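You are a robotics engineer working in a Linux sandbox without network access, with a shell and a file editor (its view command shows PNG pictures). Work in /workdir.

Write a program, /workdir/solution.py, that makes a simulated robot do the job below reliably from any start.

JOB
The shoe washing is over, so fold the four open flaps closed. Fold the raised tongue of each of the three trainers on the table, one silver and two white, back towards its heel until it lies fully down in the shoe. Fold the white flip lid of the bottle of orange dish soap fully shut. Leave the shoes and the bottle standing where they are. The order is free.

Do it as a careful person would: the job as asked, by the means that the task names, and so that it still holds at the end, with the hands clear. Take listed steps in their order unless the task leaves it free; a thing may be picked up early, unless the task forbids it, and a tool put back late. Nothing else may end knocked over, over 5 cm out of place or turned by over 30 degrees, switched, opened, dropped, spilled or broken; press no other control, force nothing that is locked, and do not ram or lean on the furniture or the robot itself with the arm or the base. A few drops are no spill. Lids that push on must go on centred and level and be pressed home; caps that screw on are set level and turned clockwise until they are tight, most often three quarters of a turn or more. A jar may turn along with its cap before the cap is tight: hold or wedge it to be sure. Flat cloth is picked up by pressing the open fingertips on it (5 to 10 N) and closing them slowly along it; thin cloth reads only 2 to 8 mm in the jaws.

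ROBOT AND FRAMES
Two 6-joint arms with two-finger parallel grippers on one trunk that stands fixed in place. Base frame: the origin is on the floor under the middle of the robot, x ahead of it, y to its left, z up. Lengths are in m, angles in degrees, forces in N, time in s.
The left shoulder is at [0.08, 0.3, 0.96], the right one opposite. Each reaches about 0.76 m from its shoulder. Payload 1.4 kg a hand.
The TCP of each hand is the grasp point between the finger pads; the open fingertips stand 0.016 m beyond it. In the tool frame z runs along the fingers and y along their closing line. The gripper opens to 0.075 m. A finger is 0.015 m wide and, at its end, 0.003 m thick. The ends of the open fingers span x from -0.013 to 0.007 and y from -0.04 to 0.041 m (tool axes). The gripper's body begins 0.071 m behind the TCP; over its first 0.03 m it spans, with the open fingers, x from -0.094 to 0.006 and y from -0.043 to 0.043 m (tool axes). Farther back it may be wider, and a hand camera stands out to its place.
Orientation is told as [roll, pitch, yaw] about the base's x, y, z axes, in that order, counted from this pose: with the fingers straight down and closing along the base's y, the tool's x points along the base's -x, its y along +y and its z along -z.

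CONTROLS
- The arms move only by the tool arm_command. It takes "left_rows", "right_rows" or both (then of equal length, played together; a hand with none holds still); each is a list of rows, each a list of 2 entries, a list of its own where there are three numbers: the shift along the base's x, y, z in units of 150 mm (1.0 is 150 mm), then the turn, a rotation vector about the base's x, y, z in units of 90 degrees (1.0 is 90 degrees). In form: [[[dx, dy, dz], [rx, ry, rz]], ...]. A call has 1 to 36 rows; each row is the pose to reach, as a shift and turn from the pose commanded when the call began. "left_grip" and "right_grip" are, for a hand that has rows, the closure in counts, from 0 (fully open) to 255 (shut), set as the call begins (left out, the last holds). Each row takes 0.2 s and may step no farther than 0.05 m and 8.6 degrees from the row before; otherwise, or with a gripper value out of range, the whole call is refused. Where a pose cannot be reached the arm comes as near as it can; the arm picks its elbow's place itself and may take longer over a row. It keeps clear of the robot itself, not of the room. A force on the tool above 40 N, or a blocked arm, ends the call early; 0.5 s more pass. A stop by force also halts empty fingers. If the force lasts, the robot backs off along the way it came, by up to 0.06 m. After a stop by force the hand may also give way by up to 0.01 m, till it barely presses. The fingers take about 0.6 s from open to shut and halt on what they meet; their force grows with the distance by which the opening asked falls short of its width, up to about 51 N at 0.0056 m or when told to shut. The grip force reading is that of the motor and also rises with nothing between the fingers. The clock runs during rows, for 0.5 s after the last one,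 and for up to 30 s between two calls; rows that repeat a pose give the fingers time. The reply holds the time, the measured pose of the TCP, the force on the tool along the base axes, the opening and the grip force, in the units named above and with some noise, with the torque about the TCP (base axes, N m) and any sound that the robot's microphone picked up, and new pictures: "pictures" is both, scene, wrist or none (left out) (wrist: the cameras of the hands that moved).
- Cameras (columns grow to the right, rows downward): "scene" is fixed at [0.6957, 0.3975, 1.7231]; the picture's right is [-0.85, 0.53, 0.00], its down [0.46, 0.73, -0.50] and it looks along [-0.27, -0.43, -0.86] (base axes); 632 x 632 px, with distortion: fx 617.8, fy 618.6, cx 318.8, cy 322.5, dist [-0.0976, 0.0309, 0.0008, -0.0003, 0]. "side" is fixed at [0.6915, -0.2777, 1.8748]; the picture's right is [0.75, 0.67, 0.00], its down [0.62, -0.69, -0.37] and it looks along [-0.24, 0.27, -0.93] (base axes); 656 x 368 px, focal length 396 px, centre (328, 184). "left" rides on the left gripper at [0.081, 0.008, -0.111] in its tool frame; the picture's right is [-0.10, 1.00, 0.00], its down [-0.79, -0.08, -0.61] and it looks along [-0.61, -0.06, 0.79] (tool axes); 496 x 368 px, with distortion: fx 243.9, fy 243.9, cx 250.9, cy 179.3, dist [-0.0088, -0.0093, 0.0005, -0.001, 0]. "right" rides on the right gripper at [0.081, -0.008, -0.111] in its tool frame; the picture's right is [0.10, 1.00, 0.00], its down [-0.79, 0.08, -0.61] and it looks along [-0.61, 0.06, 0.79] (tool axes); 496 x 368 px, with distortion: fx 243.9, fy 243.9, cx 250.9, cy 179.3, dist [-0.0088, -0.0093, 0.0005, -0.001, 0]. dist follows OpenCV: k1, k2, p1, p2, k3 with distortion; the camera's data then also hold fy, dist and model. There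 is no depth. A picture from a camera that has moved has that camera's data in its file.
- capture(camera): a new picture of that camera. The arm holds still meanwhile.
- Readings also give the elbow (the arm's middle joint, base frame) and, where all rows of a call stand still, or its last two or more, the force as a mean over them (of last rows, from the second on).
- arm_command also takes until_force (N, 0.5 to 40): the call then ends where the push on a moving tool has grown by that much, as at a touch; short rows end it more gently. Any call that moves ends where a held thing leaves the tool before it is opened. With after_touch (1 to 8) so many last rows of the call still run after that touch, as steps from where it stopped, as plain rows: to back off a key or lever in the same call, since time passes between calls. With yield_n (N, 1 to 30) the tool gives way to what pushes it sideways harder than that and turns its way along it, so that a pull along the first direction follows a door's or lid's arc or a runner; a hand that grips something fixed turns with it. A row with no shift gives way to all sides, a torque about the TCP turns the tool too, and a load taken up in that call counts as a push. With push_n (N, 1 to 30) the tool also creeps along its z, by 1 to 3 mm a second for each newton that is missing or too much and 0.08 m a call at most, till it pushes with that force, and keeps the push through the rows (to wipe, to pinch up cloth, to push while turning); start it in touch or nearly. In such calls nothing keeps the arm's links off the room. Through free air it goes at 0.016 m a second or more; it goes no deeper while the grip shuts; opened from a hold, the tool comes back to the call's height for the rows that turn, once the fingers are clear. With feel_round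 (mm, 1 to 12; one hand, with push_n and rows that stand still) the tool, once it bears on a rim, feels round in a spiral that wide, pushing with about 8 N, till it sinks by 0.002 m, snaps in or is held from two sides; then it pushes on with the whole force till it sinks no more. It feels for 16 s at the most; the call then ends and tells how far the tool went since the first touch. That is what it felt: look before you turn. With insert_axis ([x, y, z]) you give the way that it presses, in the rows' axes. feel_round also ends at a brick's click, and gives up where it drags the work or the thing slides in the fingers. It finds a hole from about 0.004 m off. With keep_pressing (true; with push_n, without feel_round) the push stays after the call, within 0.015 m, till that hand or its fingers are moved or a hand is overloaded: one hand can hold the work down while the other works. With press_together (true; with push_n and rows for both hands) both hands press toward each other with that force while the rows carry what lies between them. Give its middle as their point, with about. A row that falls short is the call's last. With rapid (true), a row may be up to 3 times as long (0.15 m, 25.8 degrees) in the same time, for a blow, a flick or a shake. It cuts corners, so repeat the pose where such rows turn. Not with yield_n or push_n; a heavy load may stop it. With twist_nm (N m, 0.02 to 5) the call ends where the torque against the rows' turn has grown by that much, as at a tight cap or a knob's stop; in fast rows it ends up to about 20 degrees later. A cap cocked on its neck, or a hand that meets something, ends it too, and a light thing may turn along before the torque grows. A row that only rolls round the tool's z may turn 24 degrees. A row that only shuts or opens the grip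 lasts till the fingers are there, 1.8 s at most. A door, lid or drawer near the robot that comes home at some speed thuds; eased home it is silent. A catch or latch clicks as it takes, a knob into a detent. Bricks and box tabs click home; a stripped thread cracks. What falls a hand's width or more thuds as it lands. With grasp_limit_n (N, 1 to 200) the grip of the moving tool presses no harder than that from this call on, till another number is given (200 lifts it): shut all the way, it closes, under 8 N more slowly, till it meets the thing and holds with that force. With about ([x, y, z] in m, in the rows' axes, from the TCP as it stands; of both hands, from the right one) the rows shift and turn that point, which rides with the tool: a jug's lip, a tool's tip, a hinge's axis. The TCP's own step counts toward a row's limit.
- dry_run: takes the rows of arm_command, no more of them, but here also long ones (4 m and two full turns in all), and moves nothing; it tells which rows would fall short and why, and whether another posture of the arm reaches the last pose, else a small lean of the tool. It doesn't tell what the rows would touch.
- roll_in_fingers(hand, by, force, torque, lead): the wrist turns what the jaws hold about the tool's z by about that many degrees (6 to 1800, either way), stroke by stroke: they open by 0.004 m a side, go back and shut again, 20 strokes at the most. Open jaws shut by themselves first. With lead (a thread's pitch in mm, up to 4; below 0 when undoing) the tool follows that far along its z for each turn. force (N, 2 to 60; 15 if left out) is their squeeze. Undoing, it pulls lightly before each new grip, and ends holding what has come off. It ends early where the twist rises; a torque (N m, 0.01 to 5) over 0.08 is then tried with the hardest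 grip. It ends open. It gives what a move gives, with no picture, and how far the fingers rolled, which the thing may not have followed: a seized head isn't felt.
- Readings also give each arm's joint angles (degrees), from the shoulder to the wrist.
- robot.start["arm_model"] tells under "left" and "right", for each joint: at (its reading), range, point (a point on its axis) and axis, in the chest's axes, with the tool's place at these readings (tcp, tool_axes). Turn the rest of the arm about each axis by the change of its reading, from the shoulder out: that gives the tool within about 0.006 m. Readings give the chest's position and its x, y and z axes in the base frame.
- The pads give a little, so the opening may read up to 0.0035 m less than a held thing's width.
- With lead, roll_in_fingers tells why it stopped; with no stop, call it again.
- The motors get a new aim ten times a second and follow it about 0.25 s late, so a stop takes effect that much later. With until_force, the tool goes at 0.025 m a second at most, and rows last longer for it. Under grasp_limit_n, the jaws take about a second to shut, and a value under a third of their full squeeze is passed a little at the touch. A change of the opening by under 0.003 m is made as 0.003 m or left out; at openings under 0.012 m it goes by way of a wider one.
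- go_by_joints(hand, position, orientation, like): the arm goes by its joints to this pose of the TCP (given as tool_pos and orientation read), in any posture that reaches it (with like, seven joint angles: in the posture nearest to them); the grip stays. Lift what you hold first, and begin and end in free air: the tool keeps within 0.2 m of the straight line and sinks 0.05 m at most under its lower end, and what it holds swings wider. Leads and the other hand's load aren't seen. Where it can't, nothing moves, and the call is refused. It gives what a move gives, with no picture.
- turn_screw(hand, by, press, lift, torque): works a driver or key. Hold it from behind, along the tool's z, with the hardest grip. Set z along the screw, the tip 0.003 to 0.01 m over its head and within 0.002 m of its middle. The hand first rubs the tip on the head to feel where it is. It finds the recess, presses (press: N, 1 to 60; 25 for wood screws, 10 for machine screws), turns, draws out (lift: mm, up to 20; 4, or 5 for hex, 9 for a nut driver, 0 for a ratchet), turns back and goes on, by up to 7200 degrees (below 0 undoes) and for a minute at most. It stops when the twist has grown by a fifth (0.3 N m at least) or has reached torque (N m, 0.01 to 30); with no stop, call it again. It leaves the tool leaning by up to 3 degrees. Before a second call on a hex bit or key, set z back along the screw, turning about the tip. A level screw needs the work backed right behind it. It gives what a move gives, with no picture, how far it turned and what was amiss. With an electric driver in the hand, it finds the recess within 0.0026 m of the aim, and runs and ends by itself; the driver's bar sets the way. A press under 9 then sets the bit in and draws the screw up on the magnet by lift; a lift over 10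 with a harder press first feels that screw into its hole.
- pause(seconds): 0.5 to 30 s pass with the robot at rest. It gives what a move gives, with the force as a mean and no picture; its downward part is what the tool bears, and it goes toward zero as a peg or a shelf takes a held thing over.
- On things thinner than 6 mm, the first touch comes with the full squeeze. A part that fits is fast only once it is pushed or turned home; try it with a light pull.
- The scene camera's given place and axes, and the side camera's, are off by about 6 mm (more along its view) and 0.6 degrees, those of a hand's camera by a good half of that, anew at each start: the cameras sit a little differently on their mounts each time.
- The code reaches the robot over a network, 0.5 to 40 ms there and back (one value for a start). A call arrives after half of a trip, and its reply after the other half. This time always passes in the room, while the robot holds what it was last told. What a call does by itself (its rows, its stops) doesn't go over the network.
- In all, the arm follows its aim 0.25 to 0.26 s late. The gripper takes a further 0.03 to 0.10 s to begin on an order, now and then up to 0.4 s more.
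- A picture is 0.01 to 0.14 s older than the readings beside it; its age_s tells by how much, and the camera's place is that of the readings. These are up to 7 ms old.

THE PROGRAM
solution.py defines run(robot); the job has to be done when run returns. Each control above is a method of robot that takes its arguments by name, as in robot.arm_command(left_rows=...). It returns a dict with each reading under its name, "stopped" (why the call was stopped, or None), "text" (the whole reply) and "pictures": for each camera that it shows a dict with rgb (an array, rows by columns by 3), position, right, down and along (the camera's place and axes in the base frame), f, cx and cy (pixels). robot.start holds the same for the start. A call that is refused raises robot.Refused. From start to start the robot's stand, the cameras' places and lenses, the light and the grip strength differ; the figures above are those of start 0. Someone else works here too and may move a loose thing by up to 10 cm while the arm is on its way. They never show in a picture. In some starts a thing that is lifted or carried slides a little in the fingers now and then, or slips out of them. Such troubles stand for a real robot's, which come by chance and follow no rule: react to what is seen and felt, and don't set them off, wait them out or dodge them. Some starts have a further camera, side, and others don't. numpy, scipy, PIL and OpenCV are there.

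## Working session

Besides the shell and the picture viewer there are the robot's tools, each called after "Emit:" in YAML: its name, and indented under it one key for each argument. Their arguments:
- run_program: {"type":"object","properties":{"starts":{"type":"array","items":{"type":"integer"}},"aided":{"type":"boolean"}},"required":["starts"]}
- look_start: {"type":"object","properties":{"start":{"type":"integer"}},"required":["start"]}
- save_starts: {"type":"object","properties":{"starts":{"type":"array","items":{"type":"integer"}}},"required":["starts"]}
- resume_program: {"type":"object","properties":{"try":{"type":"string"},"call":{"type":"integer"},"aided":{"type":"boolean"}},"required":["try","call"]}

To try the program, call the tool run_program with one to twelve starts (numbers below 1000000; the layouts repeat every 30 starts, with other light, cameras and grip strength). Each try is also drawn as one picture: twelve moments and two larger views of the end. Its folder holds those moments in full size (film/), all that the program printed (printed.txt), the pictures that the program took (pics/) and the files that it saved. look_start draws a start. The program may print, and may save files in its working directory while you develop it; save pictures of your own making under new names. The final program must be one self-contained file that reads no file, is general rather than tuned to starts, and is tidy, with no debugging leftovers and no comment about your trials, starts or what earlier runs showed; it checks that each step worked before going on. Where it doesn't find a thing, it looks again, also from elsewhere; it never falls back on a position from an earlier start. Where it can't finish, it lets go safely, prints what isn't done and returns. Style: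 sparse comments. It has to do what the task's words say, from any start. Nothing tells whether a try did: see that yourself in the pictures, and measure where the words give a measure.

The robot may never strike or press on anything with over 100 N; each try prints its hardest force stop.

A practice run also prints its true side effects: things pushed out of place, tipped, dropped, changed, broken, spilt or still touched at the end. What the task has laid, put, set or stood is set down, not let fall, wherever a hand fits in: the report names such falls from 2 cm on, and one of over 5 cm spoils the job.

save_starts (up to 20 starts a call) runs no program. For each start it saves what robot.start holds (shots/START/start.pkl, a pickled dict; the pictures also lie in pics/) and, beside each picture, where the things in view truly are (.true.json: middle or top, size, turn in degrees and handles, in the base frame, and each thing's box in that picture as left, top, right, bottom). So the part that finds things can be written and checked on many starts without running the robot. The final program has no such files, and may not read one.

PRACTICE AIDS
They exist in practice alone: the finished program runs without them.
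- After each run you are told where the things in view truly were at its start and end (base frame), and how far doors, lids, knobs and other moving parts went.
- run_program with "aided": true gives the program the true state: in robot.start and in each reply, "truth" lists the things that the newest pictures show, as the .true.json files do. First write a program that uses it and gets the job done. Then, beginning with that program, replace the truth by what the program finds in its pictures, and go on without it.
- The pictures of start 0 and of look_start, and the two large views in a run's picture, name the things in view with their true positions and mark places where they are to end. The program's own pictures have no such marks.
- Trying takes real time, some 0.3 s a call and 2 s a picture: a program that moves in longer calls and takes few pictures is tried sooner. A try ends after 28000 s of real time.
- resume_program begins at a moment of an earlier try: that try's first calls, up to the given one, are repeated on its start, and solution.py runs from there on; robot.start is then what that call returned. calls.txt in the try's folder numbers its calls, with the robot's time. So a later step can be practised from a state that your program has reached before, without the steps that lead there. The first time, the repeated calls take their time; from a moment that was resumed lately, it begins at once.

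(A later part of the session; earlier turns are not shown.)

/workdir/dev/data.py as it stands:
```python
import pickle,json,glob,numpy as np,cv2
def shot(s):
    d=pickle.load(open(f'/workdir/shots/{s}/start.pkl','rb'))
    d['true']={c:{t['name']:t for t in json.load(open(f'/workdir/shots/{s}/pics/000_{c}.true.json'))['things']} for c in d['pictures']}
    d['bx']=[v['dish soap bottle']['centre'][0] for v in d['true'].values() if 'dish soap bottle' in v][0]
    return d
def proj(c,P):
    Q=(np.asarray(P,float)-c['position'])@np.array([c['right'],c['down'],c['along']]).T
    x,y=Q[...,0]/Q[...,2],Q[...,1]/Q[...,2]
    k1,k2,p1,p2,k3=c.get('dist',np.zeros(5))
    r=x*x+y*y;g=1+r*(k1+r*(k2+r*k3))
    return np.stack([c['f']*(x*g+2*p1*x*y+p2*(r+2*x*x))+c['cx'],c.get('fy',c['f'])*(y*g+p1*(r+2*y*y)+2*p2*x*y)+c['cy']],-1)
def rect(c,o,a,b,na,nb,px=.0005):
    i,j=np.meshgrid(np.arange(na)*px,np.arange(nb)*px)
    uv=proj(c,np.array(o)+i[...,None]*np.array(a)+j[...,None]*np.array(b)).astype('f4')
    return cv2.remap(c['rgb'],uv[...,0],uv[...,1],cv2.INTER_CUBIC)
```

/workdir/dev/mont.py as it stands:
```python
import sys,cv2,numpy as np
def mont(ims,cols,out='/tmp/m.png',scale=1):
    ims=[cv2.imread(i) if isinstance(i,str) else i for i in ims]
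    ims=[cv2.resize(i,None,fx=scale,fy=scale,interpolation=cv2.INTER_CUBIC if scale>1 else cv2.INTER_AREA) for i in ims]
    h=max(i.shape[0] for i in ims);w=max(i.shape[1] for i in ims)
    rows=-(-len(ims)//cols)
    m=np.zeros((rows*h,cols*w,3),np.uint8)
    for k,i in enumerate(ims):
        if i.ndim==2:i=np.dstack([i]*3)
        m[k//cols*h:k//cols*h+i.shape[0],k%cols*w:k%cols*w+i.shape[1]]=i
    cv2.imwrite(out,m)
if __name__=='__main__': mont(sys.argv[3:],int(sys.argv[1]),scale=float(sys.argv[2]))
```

View /tmp/m.png

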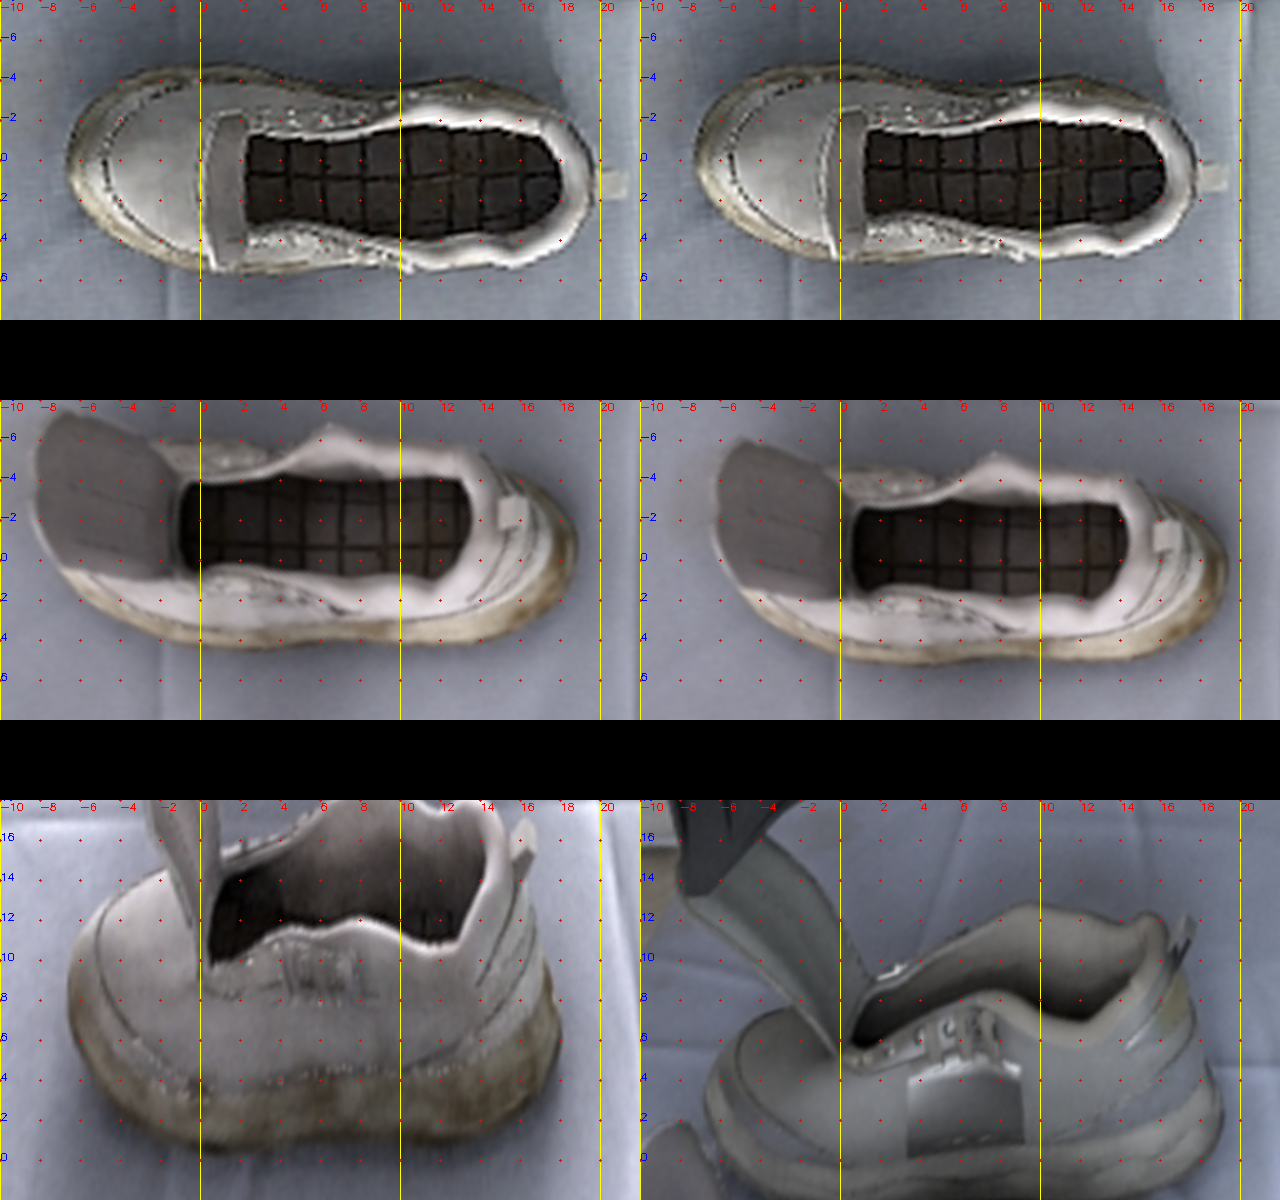

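```bash
cd /workdir/dev; cat > shapes.py <<'E'
# Half outlines of a trainer from toe to heel, in mm from the foot of its tongue: along, across, up.
SHOE_RINGS = [
    [(-66, 0, 6), (-55, 24, 4), (-30, 41, 1), (10, 50, 0), (50, 46, 0), (85, 41, 0), (125, 44, 0), (162, 35, 0), (180, 18, 1), (185, 0, 2)],
    [(-71, 0, 22), (-59, 25, 21), (-32, 42, 20), (10, 50, 20), (50, 46, 23), (85, 41, 26), (125, 43, 29), (162, 34, 31), (180, 18, 32), (185, 0, 32)],
    [(-55, 0, 42), (-45, 20, 42), (-25, 34, 44), (10, 40, 46), (50, 39, 52), (85, 38, 55), (125, 38, 55), (155, 30, 58), (170, 16, 60), (175, 0, 60)],
    [(-2, 0, 60), (-2, 12, 59), (0, 24, 55), (20, 28, 62), (50, 28, 75), (82, 36, 88), (120, 35, 80), (150, 28, 96), (166, 15, 96), (170, 0, 95)],
    [(4, 0, 59), (4, 12, 58), (7, 22, 55), (20, 23, 62), (50, 22, 75), (82, 28, 87), (120, 28, 79), (145, 22, 95), (157, 12, 95), (160, 0, 94)],
]
# The folded tongue from its foot to its end: middle line and one edge.
TONGUE_ROWS = [
    [(0, 0, 59), (1, 23, 54)], [(22, 0, 75), (25, 27, 67)], [(46, 0, 90), (50, 31, 81)],
    [(70, 0, 103), (74, 31, 94)], [(88, 0, 110), (89, 27, 103)], [(96, 0, 112), (96, 14, 110)],
]
# Rings of the bottle from its foot up, and of the shut lid: half width, half depth, height.
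BOTTLE_RINGS = [(38, 23, 2), (41, 26, 8), (41, 26, 128), (42, 27, 185), (37, 25, 199), (16, 16, 219), (17, 17, 220), (17, 17, 246)]
LID_RINGS = [(17, 17, 248), (17, 17, 256)]
E
cat > vis.py <<'E'
import cv2
import numpy as np
from scipy.spatial.transform import Rotation
from shapes import *

TABLE = 0.72
# A pose is x, y, z, yaw, roll, pitch, the flap's angle from shut, and the flap's stretch.
X, Y, Z, YAW, ROLL, PITCH, FLAP, STRETCH = range(8)
# Expected cues of each surface: dark, cloth, orange.
TONES = {"ground": (-1, 1, -1), "sole": (0, -1, 0), "upper": (-.5, -1, 0), "tongue": (-.5, -1, 0), "opening": (3, 0, 0),
         "soap": (0, 0, 2), "glass": (0, 0, 0), "cap": (0, 0, 0), "bore": (0, 0, 0), "lid": (0, 0, 0)}
SEE_THROUGH = ("ground", "glass")


def unit(v):
    return v / np.maximum(np.linalg.norm(v, axis=-1, keepdims=True), 1e-12)


class Model:
    """A triangle mesh made of sheets (rows of points, a tone per band, on the flap or not)."""

    def __init__(self, sheets, hinge):
        self.hinge = np.array(hinge) / 1000
        corners, tones = [], []
        for rows, bands, on_flap in sheets:
            g = np.dstack([np.array(rows) / 1000, np.full(np.shape(rows)[:2], on_flap)])
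            for i, tone in enumerate(bands):
                for j in range(g.shape[1] - 1):
                    corners += [(g[i, j], g[i, j + 1], g[i + 1, j + 1]), (g[i, j], g[i + 1, j + 1], g[i + 1, j])]
                    tones += [tone, tone]
        self.points, index = np.unique(np.round(np.reshape(corners, (-1, 4)), 6) + 0.0, axis=0, return_inverse=True)
        faces = index.reshape(-1, 3)
        whole = (faces != np.roll(faces, 1, 1)).all(1)
        self.faces, self.tones = faces[whole], np.array(tones)[whole]
        sides = {}
        for k, face in enumerate(self.faces):
            if self.tones[k] != "ground":
                for a, b in zip(face, np.roll(face, 1)):
                    sides.setdefault((min(a, b), max(a, b)), []).append(k)
        self.edges = np.array(list(sides))
        self.beside = np.array([(f[0], f[-1]) for f in sides.values()])

    def place(self, points, poses):
        """Base coordinates [pose, point, 3] of model points."""
        poses = np.atleast_2d(poses)
        turn = Rotation.from_euler("zxy", poses[:, YAW:FLAP], degrees=True).as_matrix()
        flap = Rotation.from_euler("y", -poses[:, [FLAP]], degrees=True).as_matrix()
        flap = flap * np.c_[poses[:, STRETCH], np.ones(len(poses)), poses[:, STRETCH]][:, None]
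        local = points[:, :3] - self.hinge
        local = np.where(points[:, 3:] > 0.5, local @ flap.transpose(0, 2, 1), local)
        return local @ turn.transpose(0, 2, 1) + poses[:, None, :3]

    def samples(self, pose, view, count=220):
        """The visible outlines and surfaces at this pose, as model points with weights on the cue maps."""
        world = self.place(self.points, pose)[0]
        pixels = view.project(world)
        rays = (world - view.position)[self.faces]
        facing = np.linalg.det(rays)
        one, two = self.beside.T
        edges = self.edges[(one == two) | (facing[one] * facing[two] < 0) | (self.tones[one] != self.tones[two])]
        span = pixels[edges[:, 1]] - pixels[edges[:, 0]]
        length = np.linalg.norm(span, axis=1)
        reach = np.r_[0, np.cumsum(length)]
        at = (np.arange(count) + 0.5) / count * reach[-1]
        k = np.searchsorted(reach, at) - 1
        part = ((at - reach[k]) / length[k])[:, None]
        self.dbg = edges[k], part
        outline = self.points[edges[k, 0]] * (1 - part) + self.points[edges[k, 1]] * part
        twice = 2 * np.arctan2(span[k, 0], -span[k, 1])
        weights = np.c_[np.cos(twice), np.sin(twice), np.zeros((count, 3))]

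        tone = np.array([TONES[t] for t in self.tones], float)
        a, b = (pixels[self.faces[:, i]] - pixels[self.faces[:, 0]] for i in (1, 2))
        area = np.cumsum(abs(a[:, 0] * b[:, 1] - a[:, 1] * b[:, 0]) * tone.any(1))
        k = np.searchsorted(area, (np.arange(count) + 0.5) / count * area[-1])
        mix = np.random.default_rng(0).dirichlet([1, 1, 1], count)
        points = np.vstack([outline, np.einsum("nc,ncd->nd", mix, self.points[self.faces[k]])])
        weights = np.vstack([weights, np.c_[np.zeros((count, 2)), tone[k]]])

        solid = ~np.isin(self.tones, SEE_THROUGH) & (abs(facing) > 1e-12)
        sight = self.place(points, pose)[0] - view.position
        share = sight @ np.linalg.inv(rays[solid])
        hidden = (share.min(2) > 1e-4) & (share.sum(2) > 1 + 0.003 / np.linalg.norm(sight, axis=1))
        seen = ~hidden.any(0)
        self.dbg = self.dbg + (seen[:count],)
        weights[:count] /= seen[:count].sum()
        weights[count:] /= seen[count:].sum()
        return points[seen], weights[seen]


def mirrored(half):
    half = np.array(half, float)
    return np.concatenate([half, half[..., -2::-1, :] * (1, -1, 1)], -2)


def ovals(rings, sides=20):
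    turn = np.linspace(0, 2 * np.pi, sides + 1)
    return np.array([np.c_[a * np.cos(turn), b * np.sin(turn), np.full(sides + 1, z)] for a, b, z in rings])


def shoe_model(rings=SHOE_RINGS, tongue=TONGUE_ROWS):
    rings = mirrored(rings)
    ground = [(rings[0] - (58, 0, 0)) * (a, b, 0) + (58, 0, 0) for a, b in ((1.3, 1.7), (1.08, 1.2))]
    shell = [*ground, *rings, rings[-1] * (1, 0, 1)]
    return Model([(shell[:2], ["ground"], 0), (shell[2:], ["sole", "upper", "upper", "upper", "opening"], 0),
                  (mirrored(np.array(tongue)[:, ::-1]), ["tongue"] * (len(tongue) - 1), 1)], (0, 0, 57))


def bottle_model(rings=BOTTLE_RINGS, lid=LID_RINGS):
    body = ovals([*rings, (0, 0, rings[-1][2])])
    level = ovals([rings[2], (0, 0, rings[2][2])])
    ground = ovals([(75, 60, 0), (48, 33, 0)])
    return Model([(ground, ["ground"], 0), (level, ["soap"], 0),
                  (body, ["soap", "soap", "glass", "glass", "glass", "cap", "cap", "bore"], 0),
                  (ovals([(0, 0, lid[0][2]), *lid, (0, 0, lid[-1][2])]), ["bore", "lid", "lid"], 1)], (-19, 0, 248))


class View:
    """A picture with its camera, as maps of edge direction and colour cues."""

    def __init__(self, picture, hidden=None):
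        self.picture = picture
        self.position = np.array(picture["position"])
        self.axes = np.array([picture["right"], picture["down"], picture["along"]])
        self.rgb = cv2.GaussianBlur(picture["rgb"].astype(np.float32), (0, 0), 0.8)
        self.free = np.ones(self.rgb.shape[:2], np.float32)
        self.maps = {}

    def project(self, points):
        c = self.picture
        q = ((points - self.position) @ self.axes.T).astype(np.float32)
        depth = np.maximum(q[..., 2], 0.01)
        x, y = q[..., 0] / depth, q[..., 1] / depth
        k1, k2, p1, p2, k3 = (float(k) for k in c.get("dist", np.zeros(5)))
        r = np.minimum(x * x + y * y, 2)
        gain = 1 + r * (k1 + r * (k2 + r * k3))
        u = x * gain + 2 * p1 * x * y + p2 * (r + 2 * x * x)
        v = y * gain + 2 * p2 * x * y + p1 * (r + 2 * y * y)
        return np.stack([c["f"] * u + c["cx"], c.get("fy", c["f"]) * v + c["cy"]], -1).astype(np.float32)

    def read(self, image, points):
        return cv2.remap(image, self.project(points), None, cv2.INTER_LINEAR)

    def hide(self, points):
        cv2.fillConvexPoly(self.free, cv2.convexHull(self.project(points).astype(np.int32)), 0)

    def cues(self, blur):
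        if not self.maps:
            self.maps[0] = np.dstack([*self.edge_cues(), *self.colour_cues()]) * self.free[..., None]
        if blur not in self.maps:
            self.maps[blur] = cv2.GaussianBlur(self.maps[0], (0, 0), blur) * np.float32([np.hypot(1, blur)] * 2 + [1] * 3)
        return self.maps[blur]

    def edge_cues(self):
        log = np.log(self.rgb + 20)
        grey = log.mean(2, keepdims=True)
        channels = np.dstack([grey, cv2.GaussianBlur(log - grey, (0, 0), 0.7) * 1.5])
        gx, gy = (cv2.Scharr(channels, -1, *d, scale=1 / 32) for d in ((1, 0), (0, 1)))
        xx, yy, xy = ((a * b).sum(2) for a, b in ((gx, gx), (gy, gy), (gx, gy)))
        slope = np.sqrt(xx + yy) + 1e-6
        ridge = slope / cv2.dilate(slope, np.ones((3, 3)))
        gain = ridge ** 3 / (slope * (slope + 0.025))
        return (xx - yy) * gain, 2 * xy * gain

    def colour_cues(self):
        log = np.log(cv2.GaussianBlur(self.rgb, (0, 0), 0.8) + 5)
        x, y = np.meshgrid(np.linspace(0.35, 0.8, 60), np.linspace(-0.55, 0.55, 120))
        top = self.read(log * self.free[..., None], np.dstack([x, y, np.full(x.shape, TABLE)])).reshape(-1, 3)
        top = top[top.min(1) > 3.5]
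        blue = top[:, 2] - top[:, 0]
        cloth = np.median(top[blue >= np.median(blue)], 0) if len(top) else np.full(3, 5.0)
        r, g, b = np.moveaxis(log - cloth.astype(np.float32), 2, 0)
        dark = np.clip(-(r + g + b) / 3 - 0.4, 0, 0.7) / 0.7
        like_cloth = np.clip(1 - np.hypot(r - b, r + b - 2 * g) / 0.12, -0.5, 0.5)
        orange = np.clip(np.minimum(r - g - 0.1, g - b - 0.1) / 0.15, 0, 1) * (r - g < 0.8) * (1 - dark)
        return dark, like_cloth, orange


def scores(model, view, poses, samples, blur):
    points, weights = samples
    return np.concatenate([np.einsum("pnc,nc->p", view.read(view.cues(blur), model.place(points, poses[i:i + 2000])), weights)
                           for i in range(0, len(poses), 2000)])


def fit(model, view, pose, spread, blurs=(6, 3, 1.5, 0.7), size=300, rounds=6):
    """Refine a pose by the cross-entropy method; spread is how far off each entry may be."""
    rng = np.random.default_rng(0)
    spread = np.array(spread, float)
    mean, root = np.zeros(8), np.eye(8)
    for blur in blurs:
        samples = model.samples(pose + mean * spread, view)
        for _ in range(rounds):
            draws = mean + rng.standard_normal((size, 8)) @ root.T
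            value = scores(model, view, pose + draws * spread, samples, blur) - 0.002 * (draws ** 2).sum(1)
            best = draws[np.argsort(value)[-size // 10:]]
            off = best - mean
            root = np.linalg.cholesky(0.3 * root @ root.T + 0.7 * off.T @ off / len(off) + 1e-7 * np.eye(8))
            mean = best.mean(0)
        root = root * 1.5
    pose = pose + mean * spread
    return pose, scores(model, view, pose[None], model.samples(pose, view), blurs[-1])[0]
E
cat > dbg.py <<'E'
from vis import *
from data import *
from mont import mont
def overlay(model,view,poses,size=300,pad=1.15):
    poses=np.atleast_2d(poses)
    uv=view.project(model.place(model.points,poses[0])[0]);c=(uv.min(0)+uv.max(0))/2;s=size/((uv.max(0)-uv.min(0)).max()*pad)
    return draw(model,view,poses,c,s,size)
def draw(model,view,poses,c,s,size):
    A=np.array([[s,0,size/2-s*c[0]],[0,s,size/2-s*c[1]]])
    im=cv2.warpAffine(view.picture['rgb'][...,::-1].copy(),A,(size,size),flags=cv2.INTER_CUBIC)
    for p,col in zip(np.atleast_2d(poses),[(0,0,255),(255,255,0)]):
        P,W=model.samples(p,view,400)
        for q in view.project(model.place(P[abs(W[:,:2]).sum(1)>0],p)[0]): cv2.circle(im,tuple(np.round(A@[*q,1]).astype(int)),0 if size<350 else 1,col,-1)
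    return im
def true_shoes(bx,closed=(0,0,0)):
    return [np.array([bx-.036,y,TABLE+.057,0,0,0,0 if c else a,s]) for y,a,s,c in zip((.1,-.1,-.3),(70,70,100),(1,1,1.2),closed)]
def true_bottle(bx,a=88): return np.array([bx,.299,.968,-90,0,0,a,1])
E
python3 - <<'E'
from dbg import *
import time
S=shoe_model();B=bottle_model();out=[]
for s in (0,1,3,8):
    d=shot(s)
    for c in ('scene','side'):
        v=View(d['pictures'][c])
        for m,p in ((S,true_shoes(d['bx'])[0]),(S,true_shoes(d['bx'])[2]),(B,true_bottle(d['bx']))):
            t=time.time();q,sc=fit(m,v,p,[.015,.015,0,5,0,0,10,.05 if m is S else 0],blurs=(3,1.5,.7))
            print(s,c,np.round((q-p)*[1000,1000,1000,1,1,1,1,100],1)[[0,1,3,6,7]],round(sc,2),round(time.time()-t,2))
            out.append(overlay(m,v,q))
mont(out,6)
E
```

```text
0 scene [-8.  -9.6  1.4  4.5  0.2] 1.1 0.24
0 scene [ -4.1 -13.7   3.1   3.   -8.2] 1.0 0.13
0 scene [-9.3 -9.7 -0.  12.5  0. ] 0.9 0.13
0 side [ -4.1 -10.   -0.6   0.3  -0.1] 1.12 0.19
0 side [  3.6 -10.9   2.7  -0.3   1.2] 1.23 0.13
0 side [ 2.9 -9.1  1.2 -0.1  0. ] 1.28 0.14
1 scene [-9.6 -7.5 -0.8  0.6 -1.5] 1.03 0.23
1 scene [ -7.9  -6.1   1.1 -24.6 -12.4] 1.04 0.15
1 scene [-5.8 -5.8  3.5  0.4  0. ] 1.54 0.14
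1 side [ 8.  10.  -0.6  6.1 -1.2] 1.21 0.19
1 side [ 7.9  7.9 -1.3  5.5 -6.1] 0.97 0.14
1 side [11.4  8.6 -4.  -3.   0. ] 1.12 0.13
3 scene [ 0.1 18.2 -0.9 -1.3 -4.5] 0.71 0.2
3 scene [-5.2 11.9  4.1 -9.4 -2.9] 0.77 0.13
3 scene [-1.2 24.6  0.8 -1.6  0. ] 1.2 0.14
3 side [-8.1 -8.3  1.   4.5 -0.4] 1.15 0.19
3 side [ -5.5 -13.1   1.3  -1.   -1.4] 1.16 0.13
3 side [-10.6  -8.5   2.1   1.5   0. ] 0.98 0.14
8 scene [-10.    2.7  -1.   -1.    2.1] 0.94 0.23
8 scene [-7.  -9.1  2.3  1.9 -4.6] 0.97 0.14
8 scene [-0.8  1.8  1.9  0.8  0. ] 1.44 0.17
8 side [-4.3  0.  -0.   0.   0.2] 1.08 0.18
8 side [-0.4 -0.3  2.6 -1.8 -0.8] 1.14 0.14
8 side [3.5 3.1 2.4 2.4 0. ] 1.19 0.15
```

View /tmp/m.png

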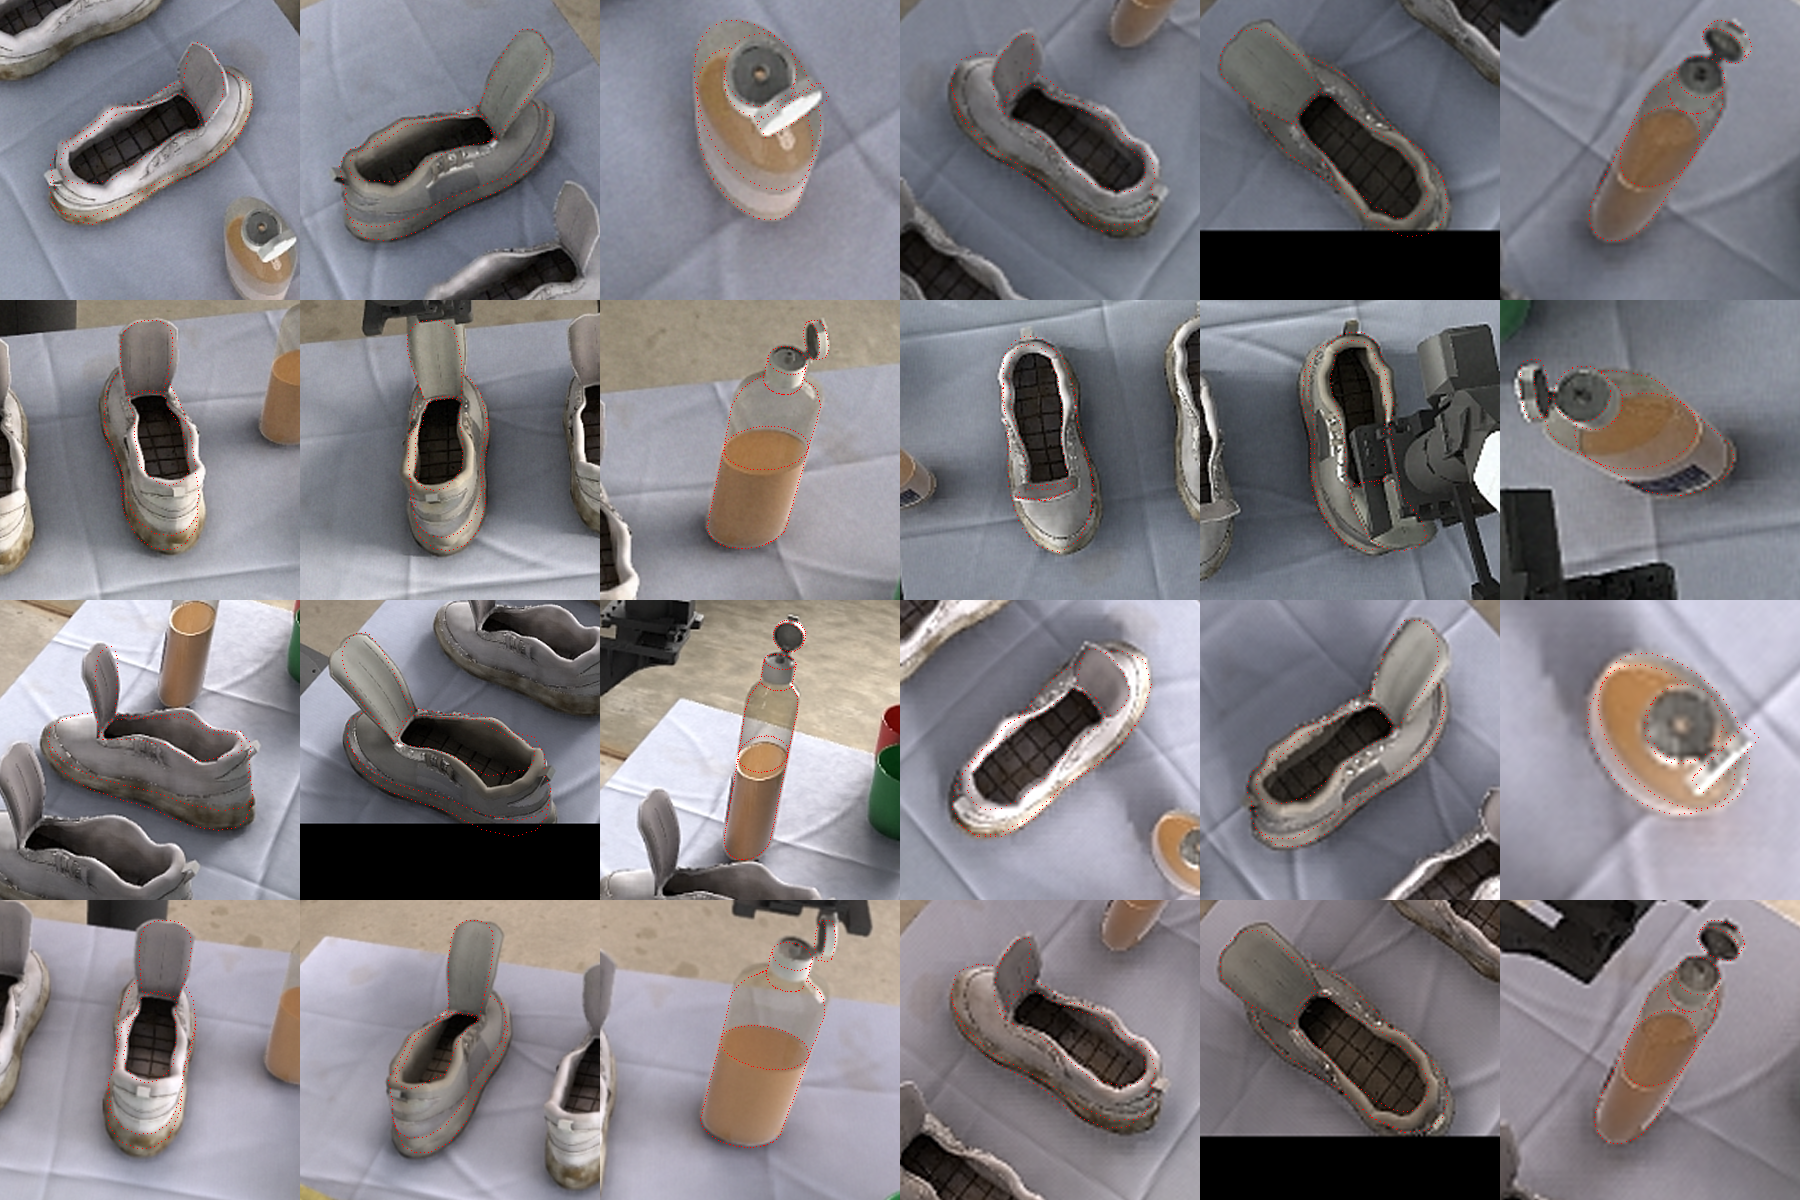

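```bash
cd /workdir/dev; cat >> dbg.py <<'E'
def wrist(pic):
    v=View(pic)
    for poly in ([(0,-.15),(-.04,-.11),(-.35,.27),(-.35,.5),(.35,.5),(.35,.27),(.04,-.11)],[(-.65,.38),(.65,.38),(.65,1),(-.65,1)]):
        v.hide(v.position+np.c_[poly,np.ones(len(poly))]@v.axes)
    return v
def loadpic(path):
    c=json.load(open(path+'.json'));c['rgb']=cv2.imread(path+'.png')[...,::-1].copy();return c
def from_truth(t,stretch=1):
    u=np.cross([0,0,1],t['axis'])
    return np.array([*t['pivot'],np.degrees(np.arctan2(u[1],u[0])),0,0,t['now'],1.2 if 'silver' in t['name'] else 1.])
E
python3 - <<'E'
from dbg import *
import time
B=bottle_model();out=[]
for s in (0,1,4):
    L=pickle.load(open(f'/workdir/runs/009_start{s}/log.pkl','rb'))
    for l in L:
        if l['tag'] in('lid far','lid near','lid beside','lid folded','lid up','lid after'):
            v=wrist(l['pics']['left']);p=from_truth(l['truth']['dish soap flip lid'])
            t=time.time();q,sc=fit(B,v,p,[.015,.015,.02,5,3,3,3,0],blurs=(10,6,3,1.5,.7))
            print(s,l['tag'],np.round((q-p)*[1000,1000,1000,1,1,1,1,100],1)[:7],round(sc,2),round(time.time()-t,2))
            c=v.project(q[None,:3])[0]
            out.append(draw(B,v,q,c+[-10,-30],1.6,300))
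mont(out,6)
E
```

```text
0 lid far [ -3.9  -8.9 -48.7   1.1  -0.2  -6.9  -0.2] 1.07 0.38
0 lid near [  8.6  -3.3 -18.8  -3.6  -5.3  -1.4  -1.3] 0.57 0.3
0 lid beside [ 3.9 -5.3 -8.   4.7 -1.6  5.2  1.8] 0.15 0.3
0 lid folded [-15.7   0.5   3.3   7.5  -3.7   0.6   5. ] 0.13 0.3
0 lid up [-10.1  -1.  -24.    3.1  -6.4 -13.2  -3.1] 0.11 0.28
0 lid after [ 29.6 -11.9 -41.3  -3.2  -2.5  -2.9   0.9] 0.48 0.27
1 lid far [ 10.2 -16.4 -65.8  -9.1   4.9  -7.    0.1] 0.94 0.31
1 lid near [ 43.6 -27.3 -84.1 -14.9   9.4  -5.6   4.1] 0.6 0.29
1 lid beside [ -2.6  -0.4  -4.3 -12.7  -3.3  -3.1   4.2] 0.16 0.29
1 lid folded [-11.5   1.9   3.3   4.5   1.6  -3.2  -4.9] 0.17 0.28
1 lid up [ 12.8   4.2 -15.7  -2.7   3.2  -7.5   1.3] 0.42 0.28
1 lid after [-28.8   4.1 -62.4  -1.4  -1.2 -20.3   0.2] 1.09 0.27
4 lid far [-5.6  1.9 -5.8 -3.4  1.9 -2.9 -0.8] 1.18 0.27
4 lid near [ 25.  -16.1 -55.8  -8.7   6.2 -11.3   0.1] 0.88 0.28
4 lid beside [11.8 -4.5 -5.  -2.8  5.6  0.9  2.4] 0.21 0.29
4 lid folded [ 0.3  2.1  3.1  3.1  1.   0.8 -5. ] 0.21 0.28
4 lid up [18.7  8.8 21.4  1.6  1.5 -2.7 -0.3] 0.12 0.28
4 lid after [ 13.6  23.  -57.7  -3.6  -7.4 -14.4  -1.6] 0.85 0.27
```

View /tmp/m.png

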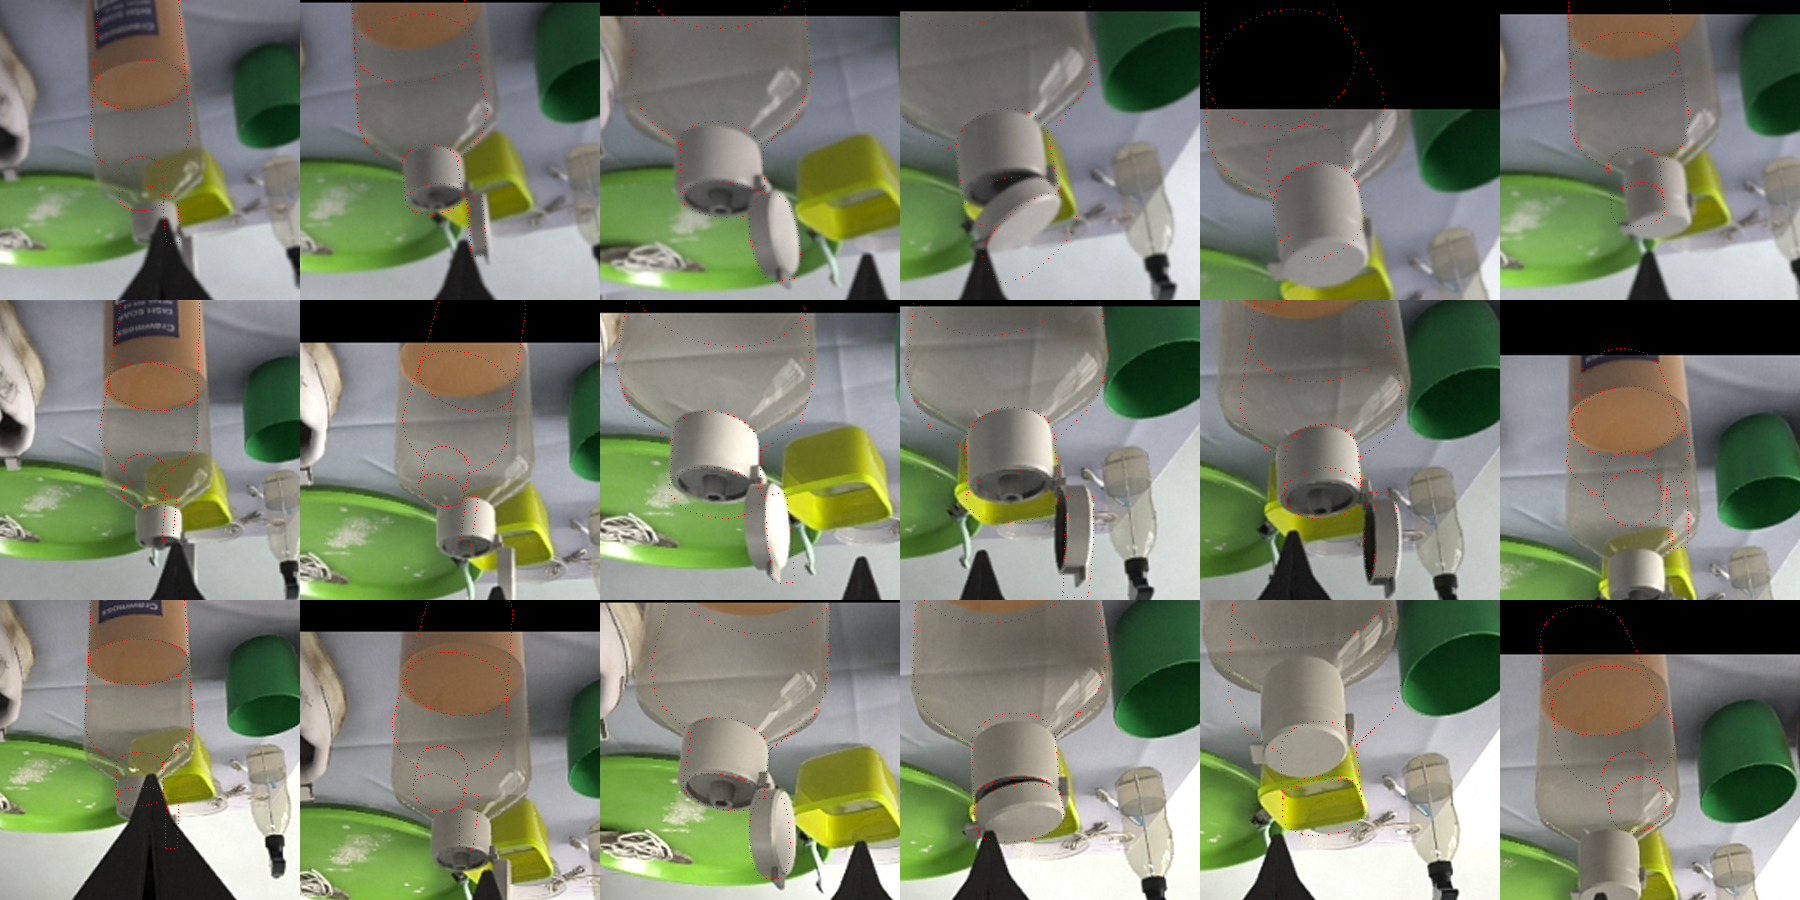

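```bash
cd /workdir/dev; python3 - <<'E'
s=open('vis.py').read()
a=s.index('        solid = ~np.isin');b=s.index('def mirrored')
s=s[:a]+'''        clear = np.isin(self.tones, SEE_THROUGH)
        world = self.place(points, pose)[0]
        sight = world - view.position
        share = sight @ np.linalg.inv(rays[~clear & (abs(facing) > 1e-12)])
        behind = share.sum(2) > 1 + 0.003 / np.linalg.norm(sight, axis=1)
        seen = ~((share.min(2) > 1e-4) & (behind | np.r_[np.zeros(count, bool), clear[k]])).any(0)
        if not anywhere:
            seen &= view.read(view.free, world[None])[0] > 0.5
        self.dbg = self.dbg + (seen[:count],)
        for part in slice(count), slice(count, None):
            weights[part] /= max(seen[part].sum(), count / 5)
        return points[seen], weights[seen]


'''+s[b:]
s=s.replace('def samples(self, pose, view, count=220):','def samples(self, pose, view, count=300, anywhere=False):')
s=s.replace('"glass": (0, 0, 0)','"glass": (0, 0, -1)').replace('"soap": (0, 0, 2)','"soap": (0, 0, 1.5)').replace('"cap": (0, 0, 0)','"cap": (0, 0, -1)')
a=s.index('def fit(')
s=s[:a]+'''def pulls(model, view, pose, points, weights, width):
    """For each outline point: how its pixel moves with the pose, how far off the edge lies, and how surely."""
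    steps = np.array([1e-3] * 3 + [0.5] * 4 + [0.01])
    pixels = view.project(model.place(points, pose + np.vstack([np.zeros(8), np.diag(steps)])))
    angle = np.arctan2(weights[:, 1], weights[:, 0]) / 2
    normal = np.c_[np.cos(angle), np.sin(angle)]
    slope = np.einsum("pnc,nc->np", pixels[1:] - pixels[0], normal) / steps
    offsets = np.arange(-2.5 * width, 2.5 * width + 0.1, 0.5)
    line = cv2.remap(view.cues(0)[..., :2], (pixels[0][:, None] + offsets[:, None] * normal[:, None]).astype(np.float32),
                     None, cv2.INTER_LINEAR)
    edge = np.clip(np.einsum("nsc,nc->ns", line, unit(weights[:, :2])), 0, 1) ** 2 * np.exp(-0.5 * (offsets / width) ** 2)
    mass = edge.sum(1) + 1e-9
    return slope, edge @ offsets / mass, mass / (mass + 0.3), normal


def refine(model, view, pose, guess, spread, widths):
    for width in widths:
        points, weights = model.samples(pose, view)
        outline = weights[:, :2].any(1)
        if outline.sum() < 20:
            break
        for _ in range(4):
            slope, off, sure, _ = pulls(model, view, pose, points[outline], weights[outline], width)
            a = slope * spread
            w = sure * 0.3 / width ** 2
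            drift = (pose - guess) / np.maximum(spread, 1e-9)
            pose = pose + spread * np.linalg.solve((a.T * w) @ a + np.eye(8), (a.T * w) @ off - drift)
    return pose


def rate(model, view, pose):
    points, weights = model.samples(pose, view)
    return scores(model, view, pose[None], (points, weights), 0.7)[0] if len(points) else 0.0


def fit(model, view, guess, spread, tries=5):
    """The pose near the guess that suits the picture best; spread is how far off each entry may be."""
    spread = np.array(spread, float)
    samples = model.samples(guess, view)
    if len(samples[0]) < 40:
        return guess, 0.0
    span = np.linalg.norm(guess[:3] - view.position) / view.picture["f"]
    blur = float(np.clip(np.round(spread[:3].max() / span / 4), 1, 4))
    draws = np.random.default_rng(0).standard_normal((3000, 8)) * [1.2, 1.2, 1.2, .5, .5, .5, .7, 0]
    value = scores(model, view, guess + draws * spread, samples, blur) - 0.003 * (draws ** 2).sum(1)
    best = []
    for k in np.argsort(-value)[:tries]:
        pose = refine(model, view, guess + draws[k] * spread, guess, spread, (1.3 * blur + 1, 0.6 * blur + 1, 1.2))
        value = rate(model, view, pose)
        best.append((value - 0.002 * (((pose - guess) / np.maximum(spread, 1e-9)) ** 2).sum(), value, pose))
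    _, value, pose = max(best, key=lambda b: b[0])
    return pose, value
'''
open('vis.py','w').write(s)
E
cat > t1.py <<'E'
from dbg import *
import time
B=bottle_model();out=[]
for s in (0,1,4):
    L=pickle.load(open(f'/workdir/runs/009_start{s}/log.pkl','rb'))
    for l in L:
        if l['tag'] in('lid far','lid near','lid beside','lid folded','lid up','lid after'):
            v=wrist(l['pics']['left']);p=from_truth(l['truth']['dish soap flip lid'])
            t=time.time();q,sc=fit(B,v,p,[.015,.015,.02,5,3,3,3,0],tries=10)
            print(s,l['tag'],np.round((q-p)*[1000,1000,1000,1,1,1,1,100],1)[:7],round(sc,2),round(time.time()-t,2))
            c=v.project(q[None,:3])[0]
            out.append(draw(B,v,q,c+[-10,-30],1.6,300))
mont(out,6)
E
python3 t1.py
```

```text
0 lid far [-13.3   1.8 -24.2   0.5  -3.2   1.5  -0.1] 0.79 0.8
0 lid near [ -2.8  -1.1 -12.3   0.2  -2.    8.   -0.9] 0.61 0.67
0 lid beside [-3.  -2.6 -2.8  0.9 -3.6  3.  -0.4] 0.26 0.64
0 lid folded [-7.9 -1.3 -3.9  2.7 -3.   1.4 -3.9] 0.22 0.65
0 lid up [-8.7 -0.1  0.5  2.1 -2.4  2.8  3.3] 0.2 0.63
0 lid after [-2.3  2.5 -9.5  1.  -2.7  9.9  1.2] 0.55 0.67
1 lid far [-12.7  -1.6 -27.2  -2.    1.1   2.7   0.1] 0.78 0.7
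1 lid near [-12.   -0.9  -5.4  -1.    0.5   0.3  -1. ] 0.51 0.68
1 lid beside [-2.1 -2.7 -8.3 -0.5 -0.3  1.3 -0.1] 0.24 0.64
1 lid folded [  6.7   1.8 -11.3  -0.8  -1.4  -0.5  -1.8] 0.25 0.66
1 lid up [ 0.5  2.4 -6.1 -0.4  1.6  8.5 -0.8] 0.5 0.65
1 lid after [-10.8   2.2 -17.5  -1.4   1.3   3.4  -1.4] 0.7 0.68
4 lid far [-6.7  2.  -3.6 -1.4  1.9 -2.   0. ] 0.83 0.67
4 lid near [-3.4  1.6  3.5  1.7  2.7  3.   0.1] 0.65 0.65
4 lid beside [-1.1  1.   1.5  0.4  3.6  3.   0.5] 0.36 0.63
4 lid folded [ 1.   2.1  3.5 -0.7  2.   3.  -0.7] 0.39 0.65
4 lid up [-3.9  3.1 12.7  0.8  1.5  1.   0.7] 0.21 0.6
4 lid after [-10.7   4.7  -8.9  -0.9   1.6  -6.2  -1.6] 0.69 0.66
```

View /tmp/m.png

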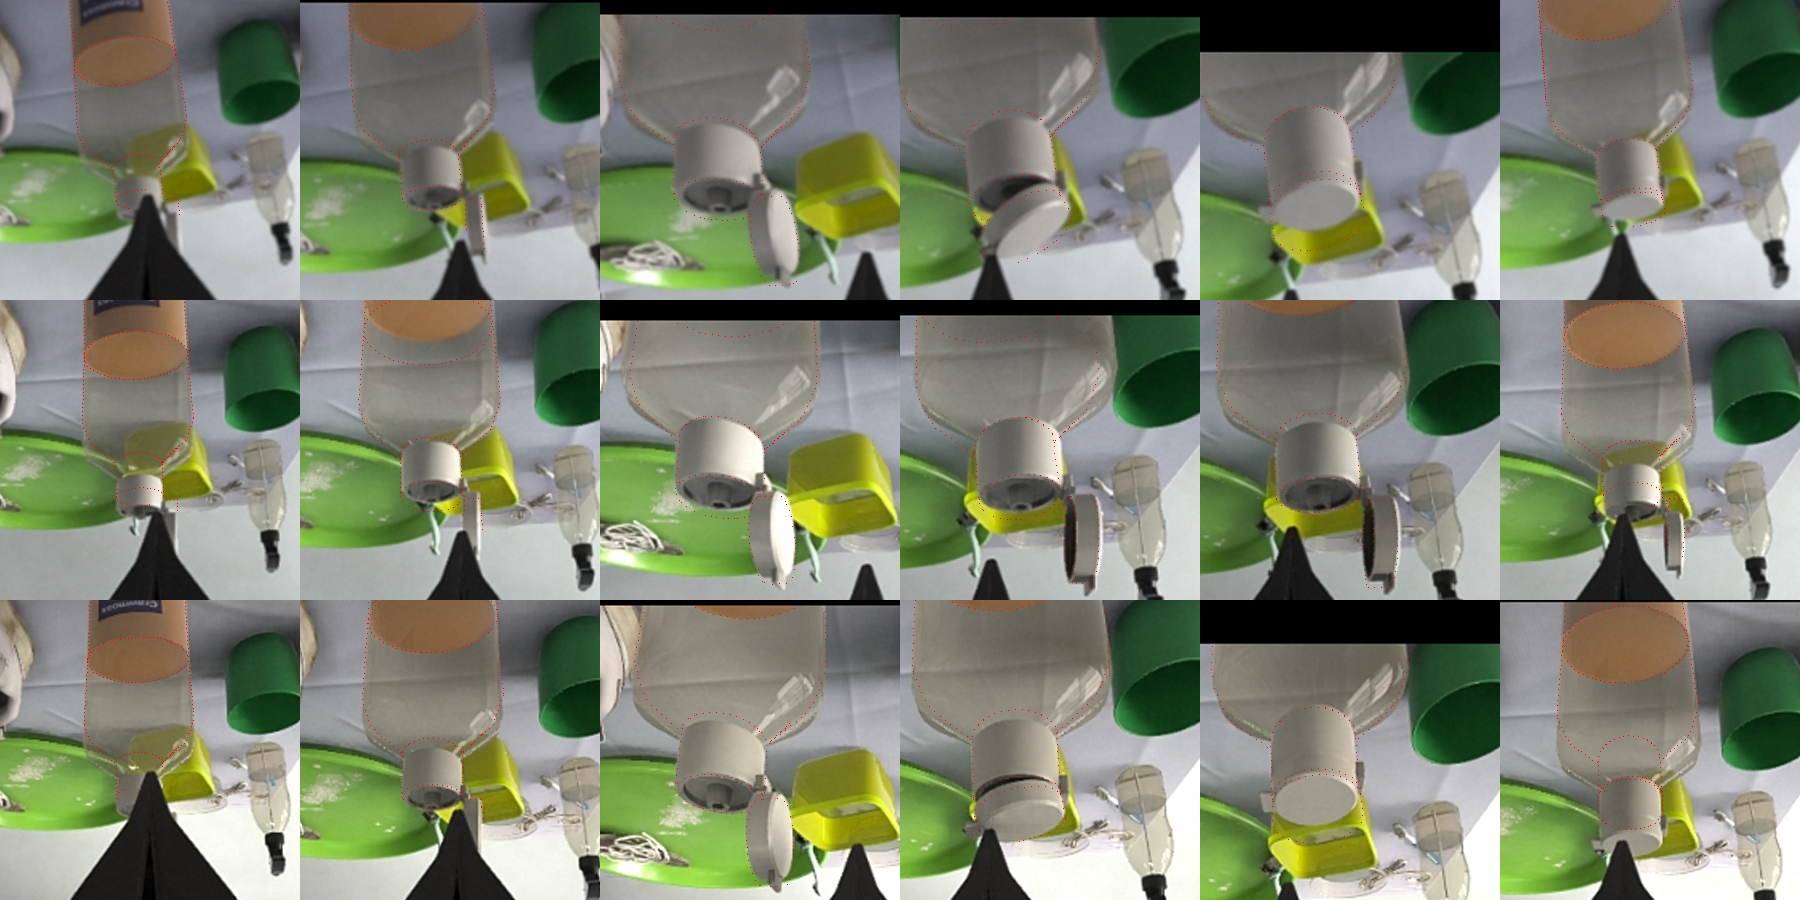

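```bash
cd /workdir/dev; cat > bundle.py <<'E'
from dbg import *
from scipy.spatial import cKDTree
def bundle(build,th0,free,views,iters,sig=6.,tie=None):
    """views: list of [view, guess, spread, pose]"""
    th=th0.copy()
    for width in iters:
        m=build(th);tree=cKDTree(m.points);D=np.zeros((len(m.points),3,len(free)))
        for i,f in enumerate(free):
            t=th.copy();t[f]+=.05;p=build(t).points
            _,j=cKDTree(p).query(m.points);D[:,:,i]=(p[j]-m.points)[:,:3]/.05
        H=np.eye(len(free))/sig**2;g=-np.array([(th-th0)[f].flat[0] for f in free])/sig**2;tot=0
        for V in views:
            v,guess,spread,pose=V
            pose=V[3]=refine(m,v,pose,guess,spread,(width,))
            P,W=m.samples(pose,v,400);e,part,seen=m.dbg;o=W[:,:2].any(1)
            if o.sum()<20: continue
            slope,off,sure,n=pulls(m,v,pose,P[o],W[o],width)
            d=(D[e[:,0]]*(1-part[...,None])+D[e[:,1]]*part[...,None])[seen]
            px=v.project(m.place(P[o],pose)[0]);G=np.stack([((v.project(m.place(P[o]+np.eye(4)[k]*1e-3,pose)[0])-px)*n).sum(1)/1e-3 for k in range(3)],1)
            Js=np.einsum('nk,nkf->nf',G,d);a=slope*spread;w=sure*.3/width**2
            Hp=(a.T*w)@a+np.eye(8);C=(Js.T*w)@a;gp=(a.T*w)@off-(pose-guess)/np.maximum(spread,1e-9)
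            H+=(Js.T*w)@Js-C@np.linalg.solve(Hp,C.T);g+=(Js.T*w)@off-C@np.linalg.solve(Hp,gp);tot+=sure.mean()
        step=np.linalg.solve(H,g)*1.5
        for i,f in enumerate(free): th[f]+=step[i]
        print(width,round(tot/len(views),3),round(abs(step).max(),2),end=' | ',flush=True)
    return th
E
cat > bb.py <<'E'
from bundle import *
th=np.array([(38, 23, 2), (41, 26, 8), (41, 26, 118), (42, 27, 185), (38, 25, 200), (16, 16, 220), (17, 17, 221), (17, 17, 246),(17,17,248),(17,17,256)],float)
build=lambda t:bottle_model(t[:8],t[8:])
free=[(i,j) for i in range(5) for j in range(3)]+[(5,slice(0,2)),(5,2),(slice(6,8),slice(0,2)),(6,2),(7,2),(slice(8,10),slice(0,2)),(8,2),(9,2)]
B=build(th);views=[]
def add(v,p,spread,lim):
    spread=np.array(spread,float);q,sc=fit(B,v,p,spread,tries=8)
    if sc>lim: views.append([v,p,spread,q])
for s in range(0,40,2):
    d=shot(s);add(View(d['pictures']['scene']),true_bottle(d['bx']),[.012,.012,.005,1,.6,.6,.1,0],.6)
W=[.015,.015,.02,3,3,3,.1,0]
for s in (0,1,4):
    for l in pickle.load(open(f'/workdir/runs/009_start{s}/log.pkl','rb')):
        if l['tag'] in('white right trainer tongue pre','rest','lid near','lid beside','lid folded'): add(wrist(l['pics']['left']),from_truth(l['truth']['dish soap flip lid']),W,.2)
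for k,a in ((29,88),(30,88),(31,88),(32,88),(34,62.3),(36,38.9),(38,6.1),(40,6.1)):
    add(wrist(loadpic(f'/workdir/runs/003_start3/pics/{k+1:03d}_left')),true_bottle(.6,a),[.015,.015,.02,3,3,3,8,0],.1)
print(len(views))
th=bundle(build,th,free,views,[3,3,3,2,2,2,2,1.5,1.5,1.5,1.2,1.2,1.2,1,1,1])
print();print(np.round(th,1).tolist())
B=build(th);out=[]
for v,g,sp,q in views[-24:]:
    c=v.project(q[None,:3])[0];s=np.linalg.norm(q[:3]-v.position)*12
    out.append(draw(B,v,q,c+np.array([-16,-50])/s,s,300))
mont(out,6)
E
python3 bb.py
```

```text
42
3 0.698 8.9 | 3 0.72 2.43 | 3 0.724 5.34 | 2 0.689 3.95 | 2 0.69 1.98 | 2 0.69 0.49 | 2 0.691 0.57 | 1.5 0.663 1.64 | 1.5 0.667 0.91 | 1.5 0.666 0.43 | 1.2 0.646 0.73 | 1.2 0.648 0.45 | 1.2 0.648 0.61 | 1 0.629 0.33 | 1 0.628 0.27 | 1 0.628 0.14 | 
[[36.6, 22.3, 0.4], [40.2, 19.6, 4.6], [40.7, 26.6, 120.1], [41.6, 26.6, 195.1], [38.9, 26.5, 205.9], [10.8, 10.8, 225.2], [15.9, 15.9, 226.2], [15.9, 15.9, 248.6], [15.7, 15.7, 247.5], [15.7, 15.7, 255.9]]
```

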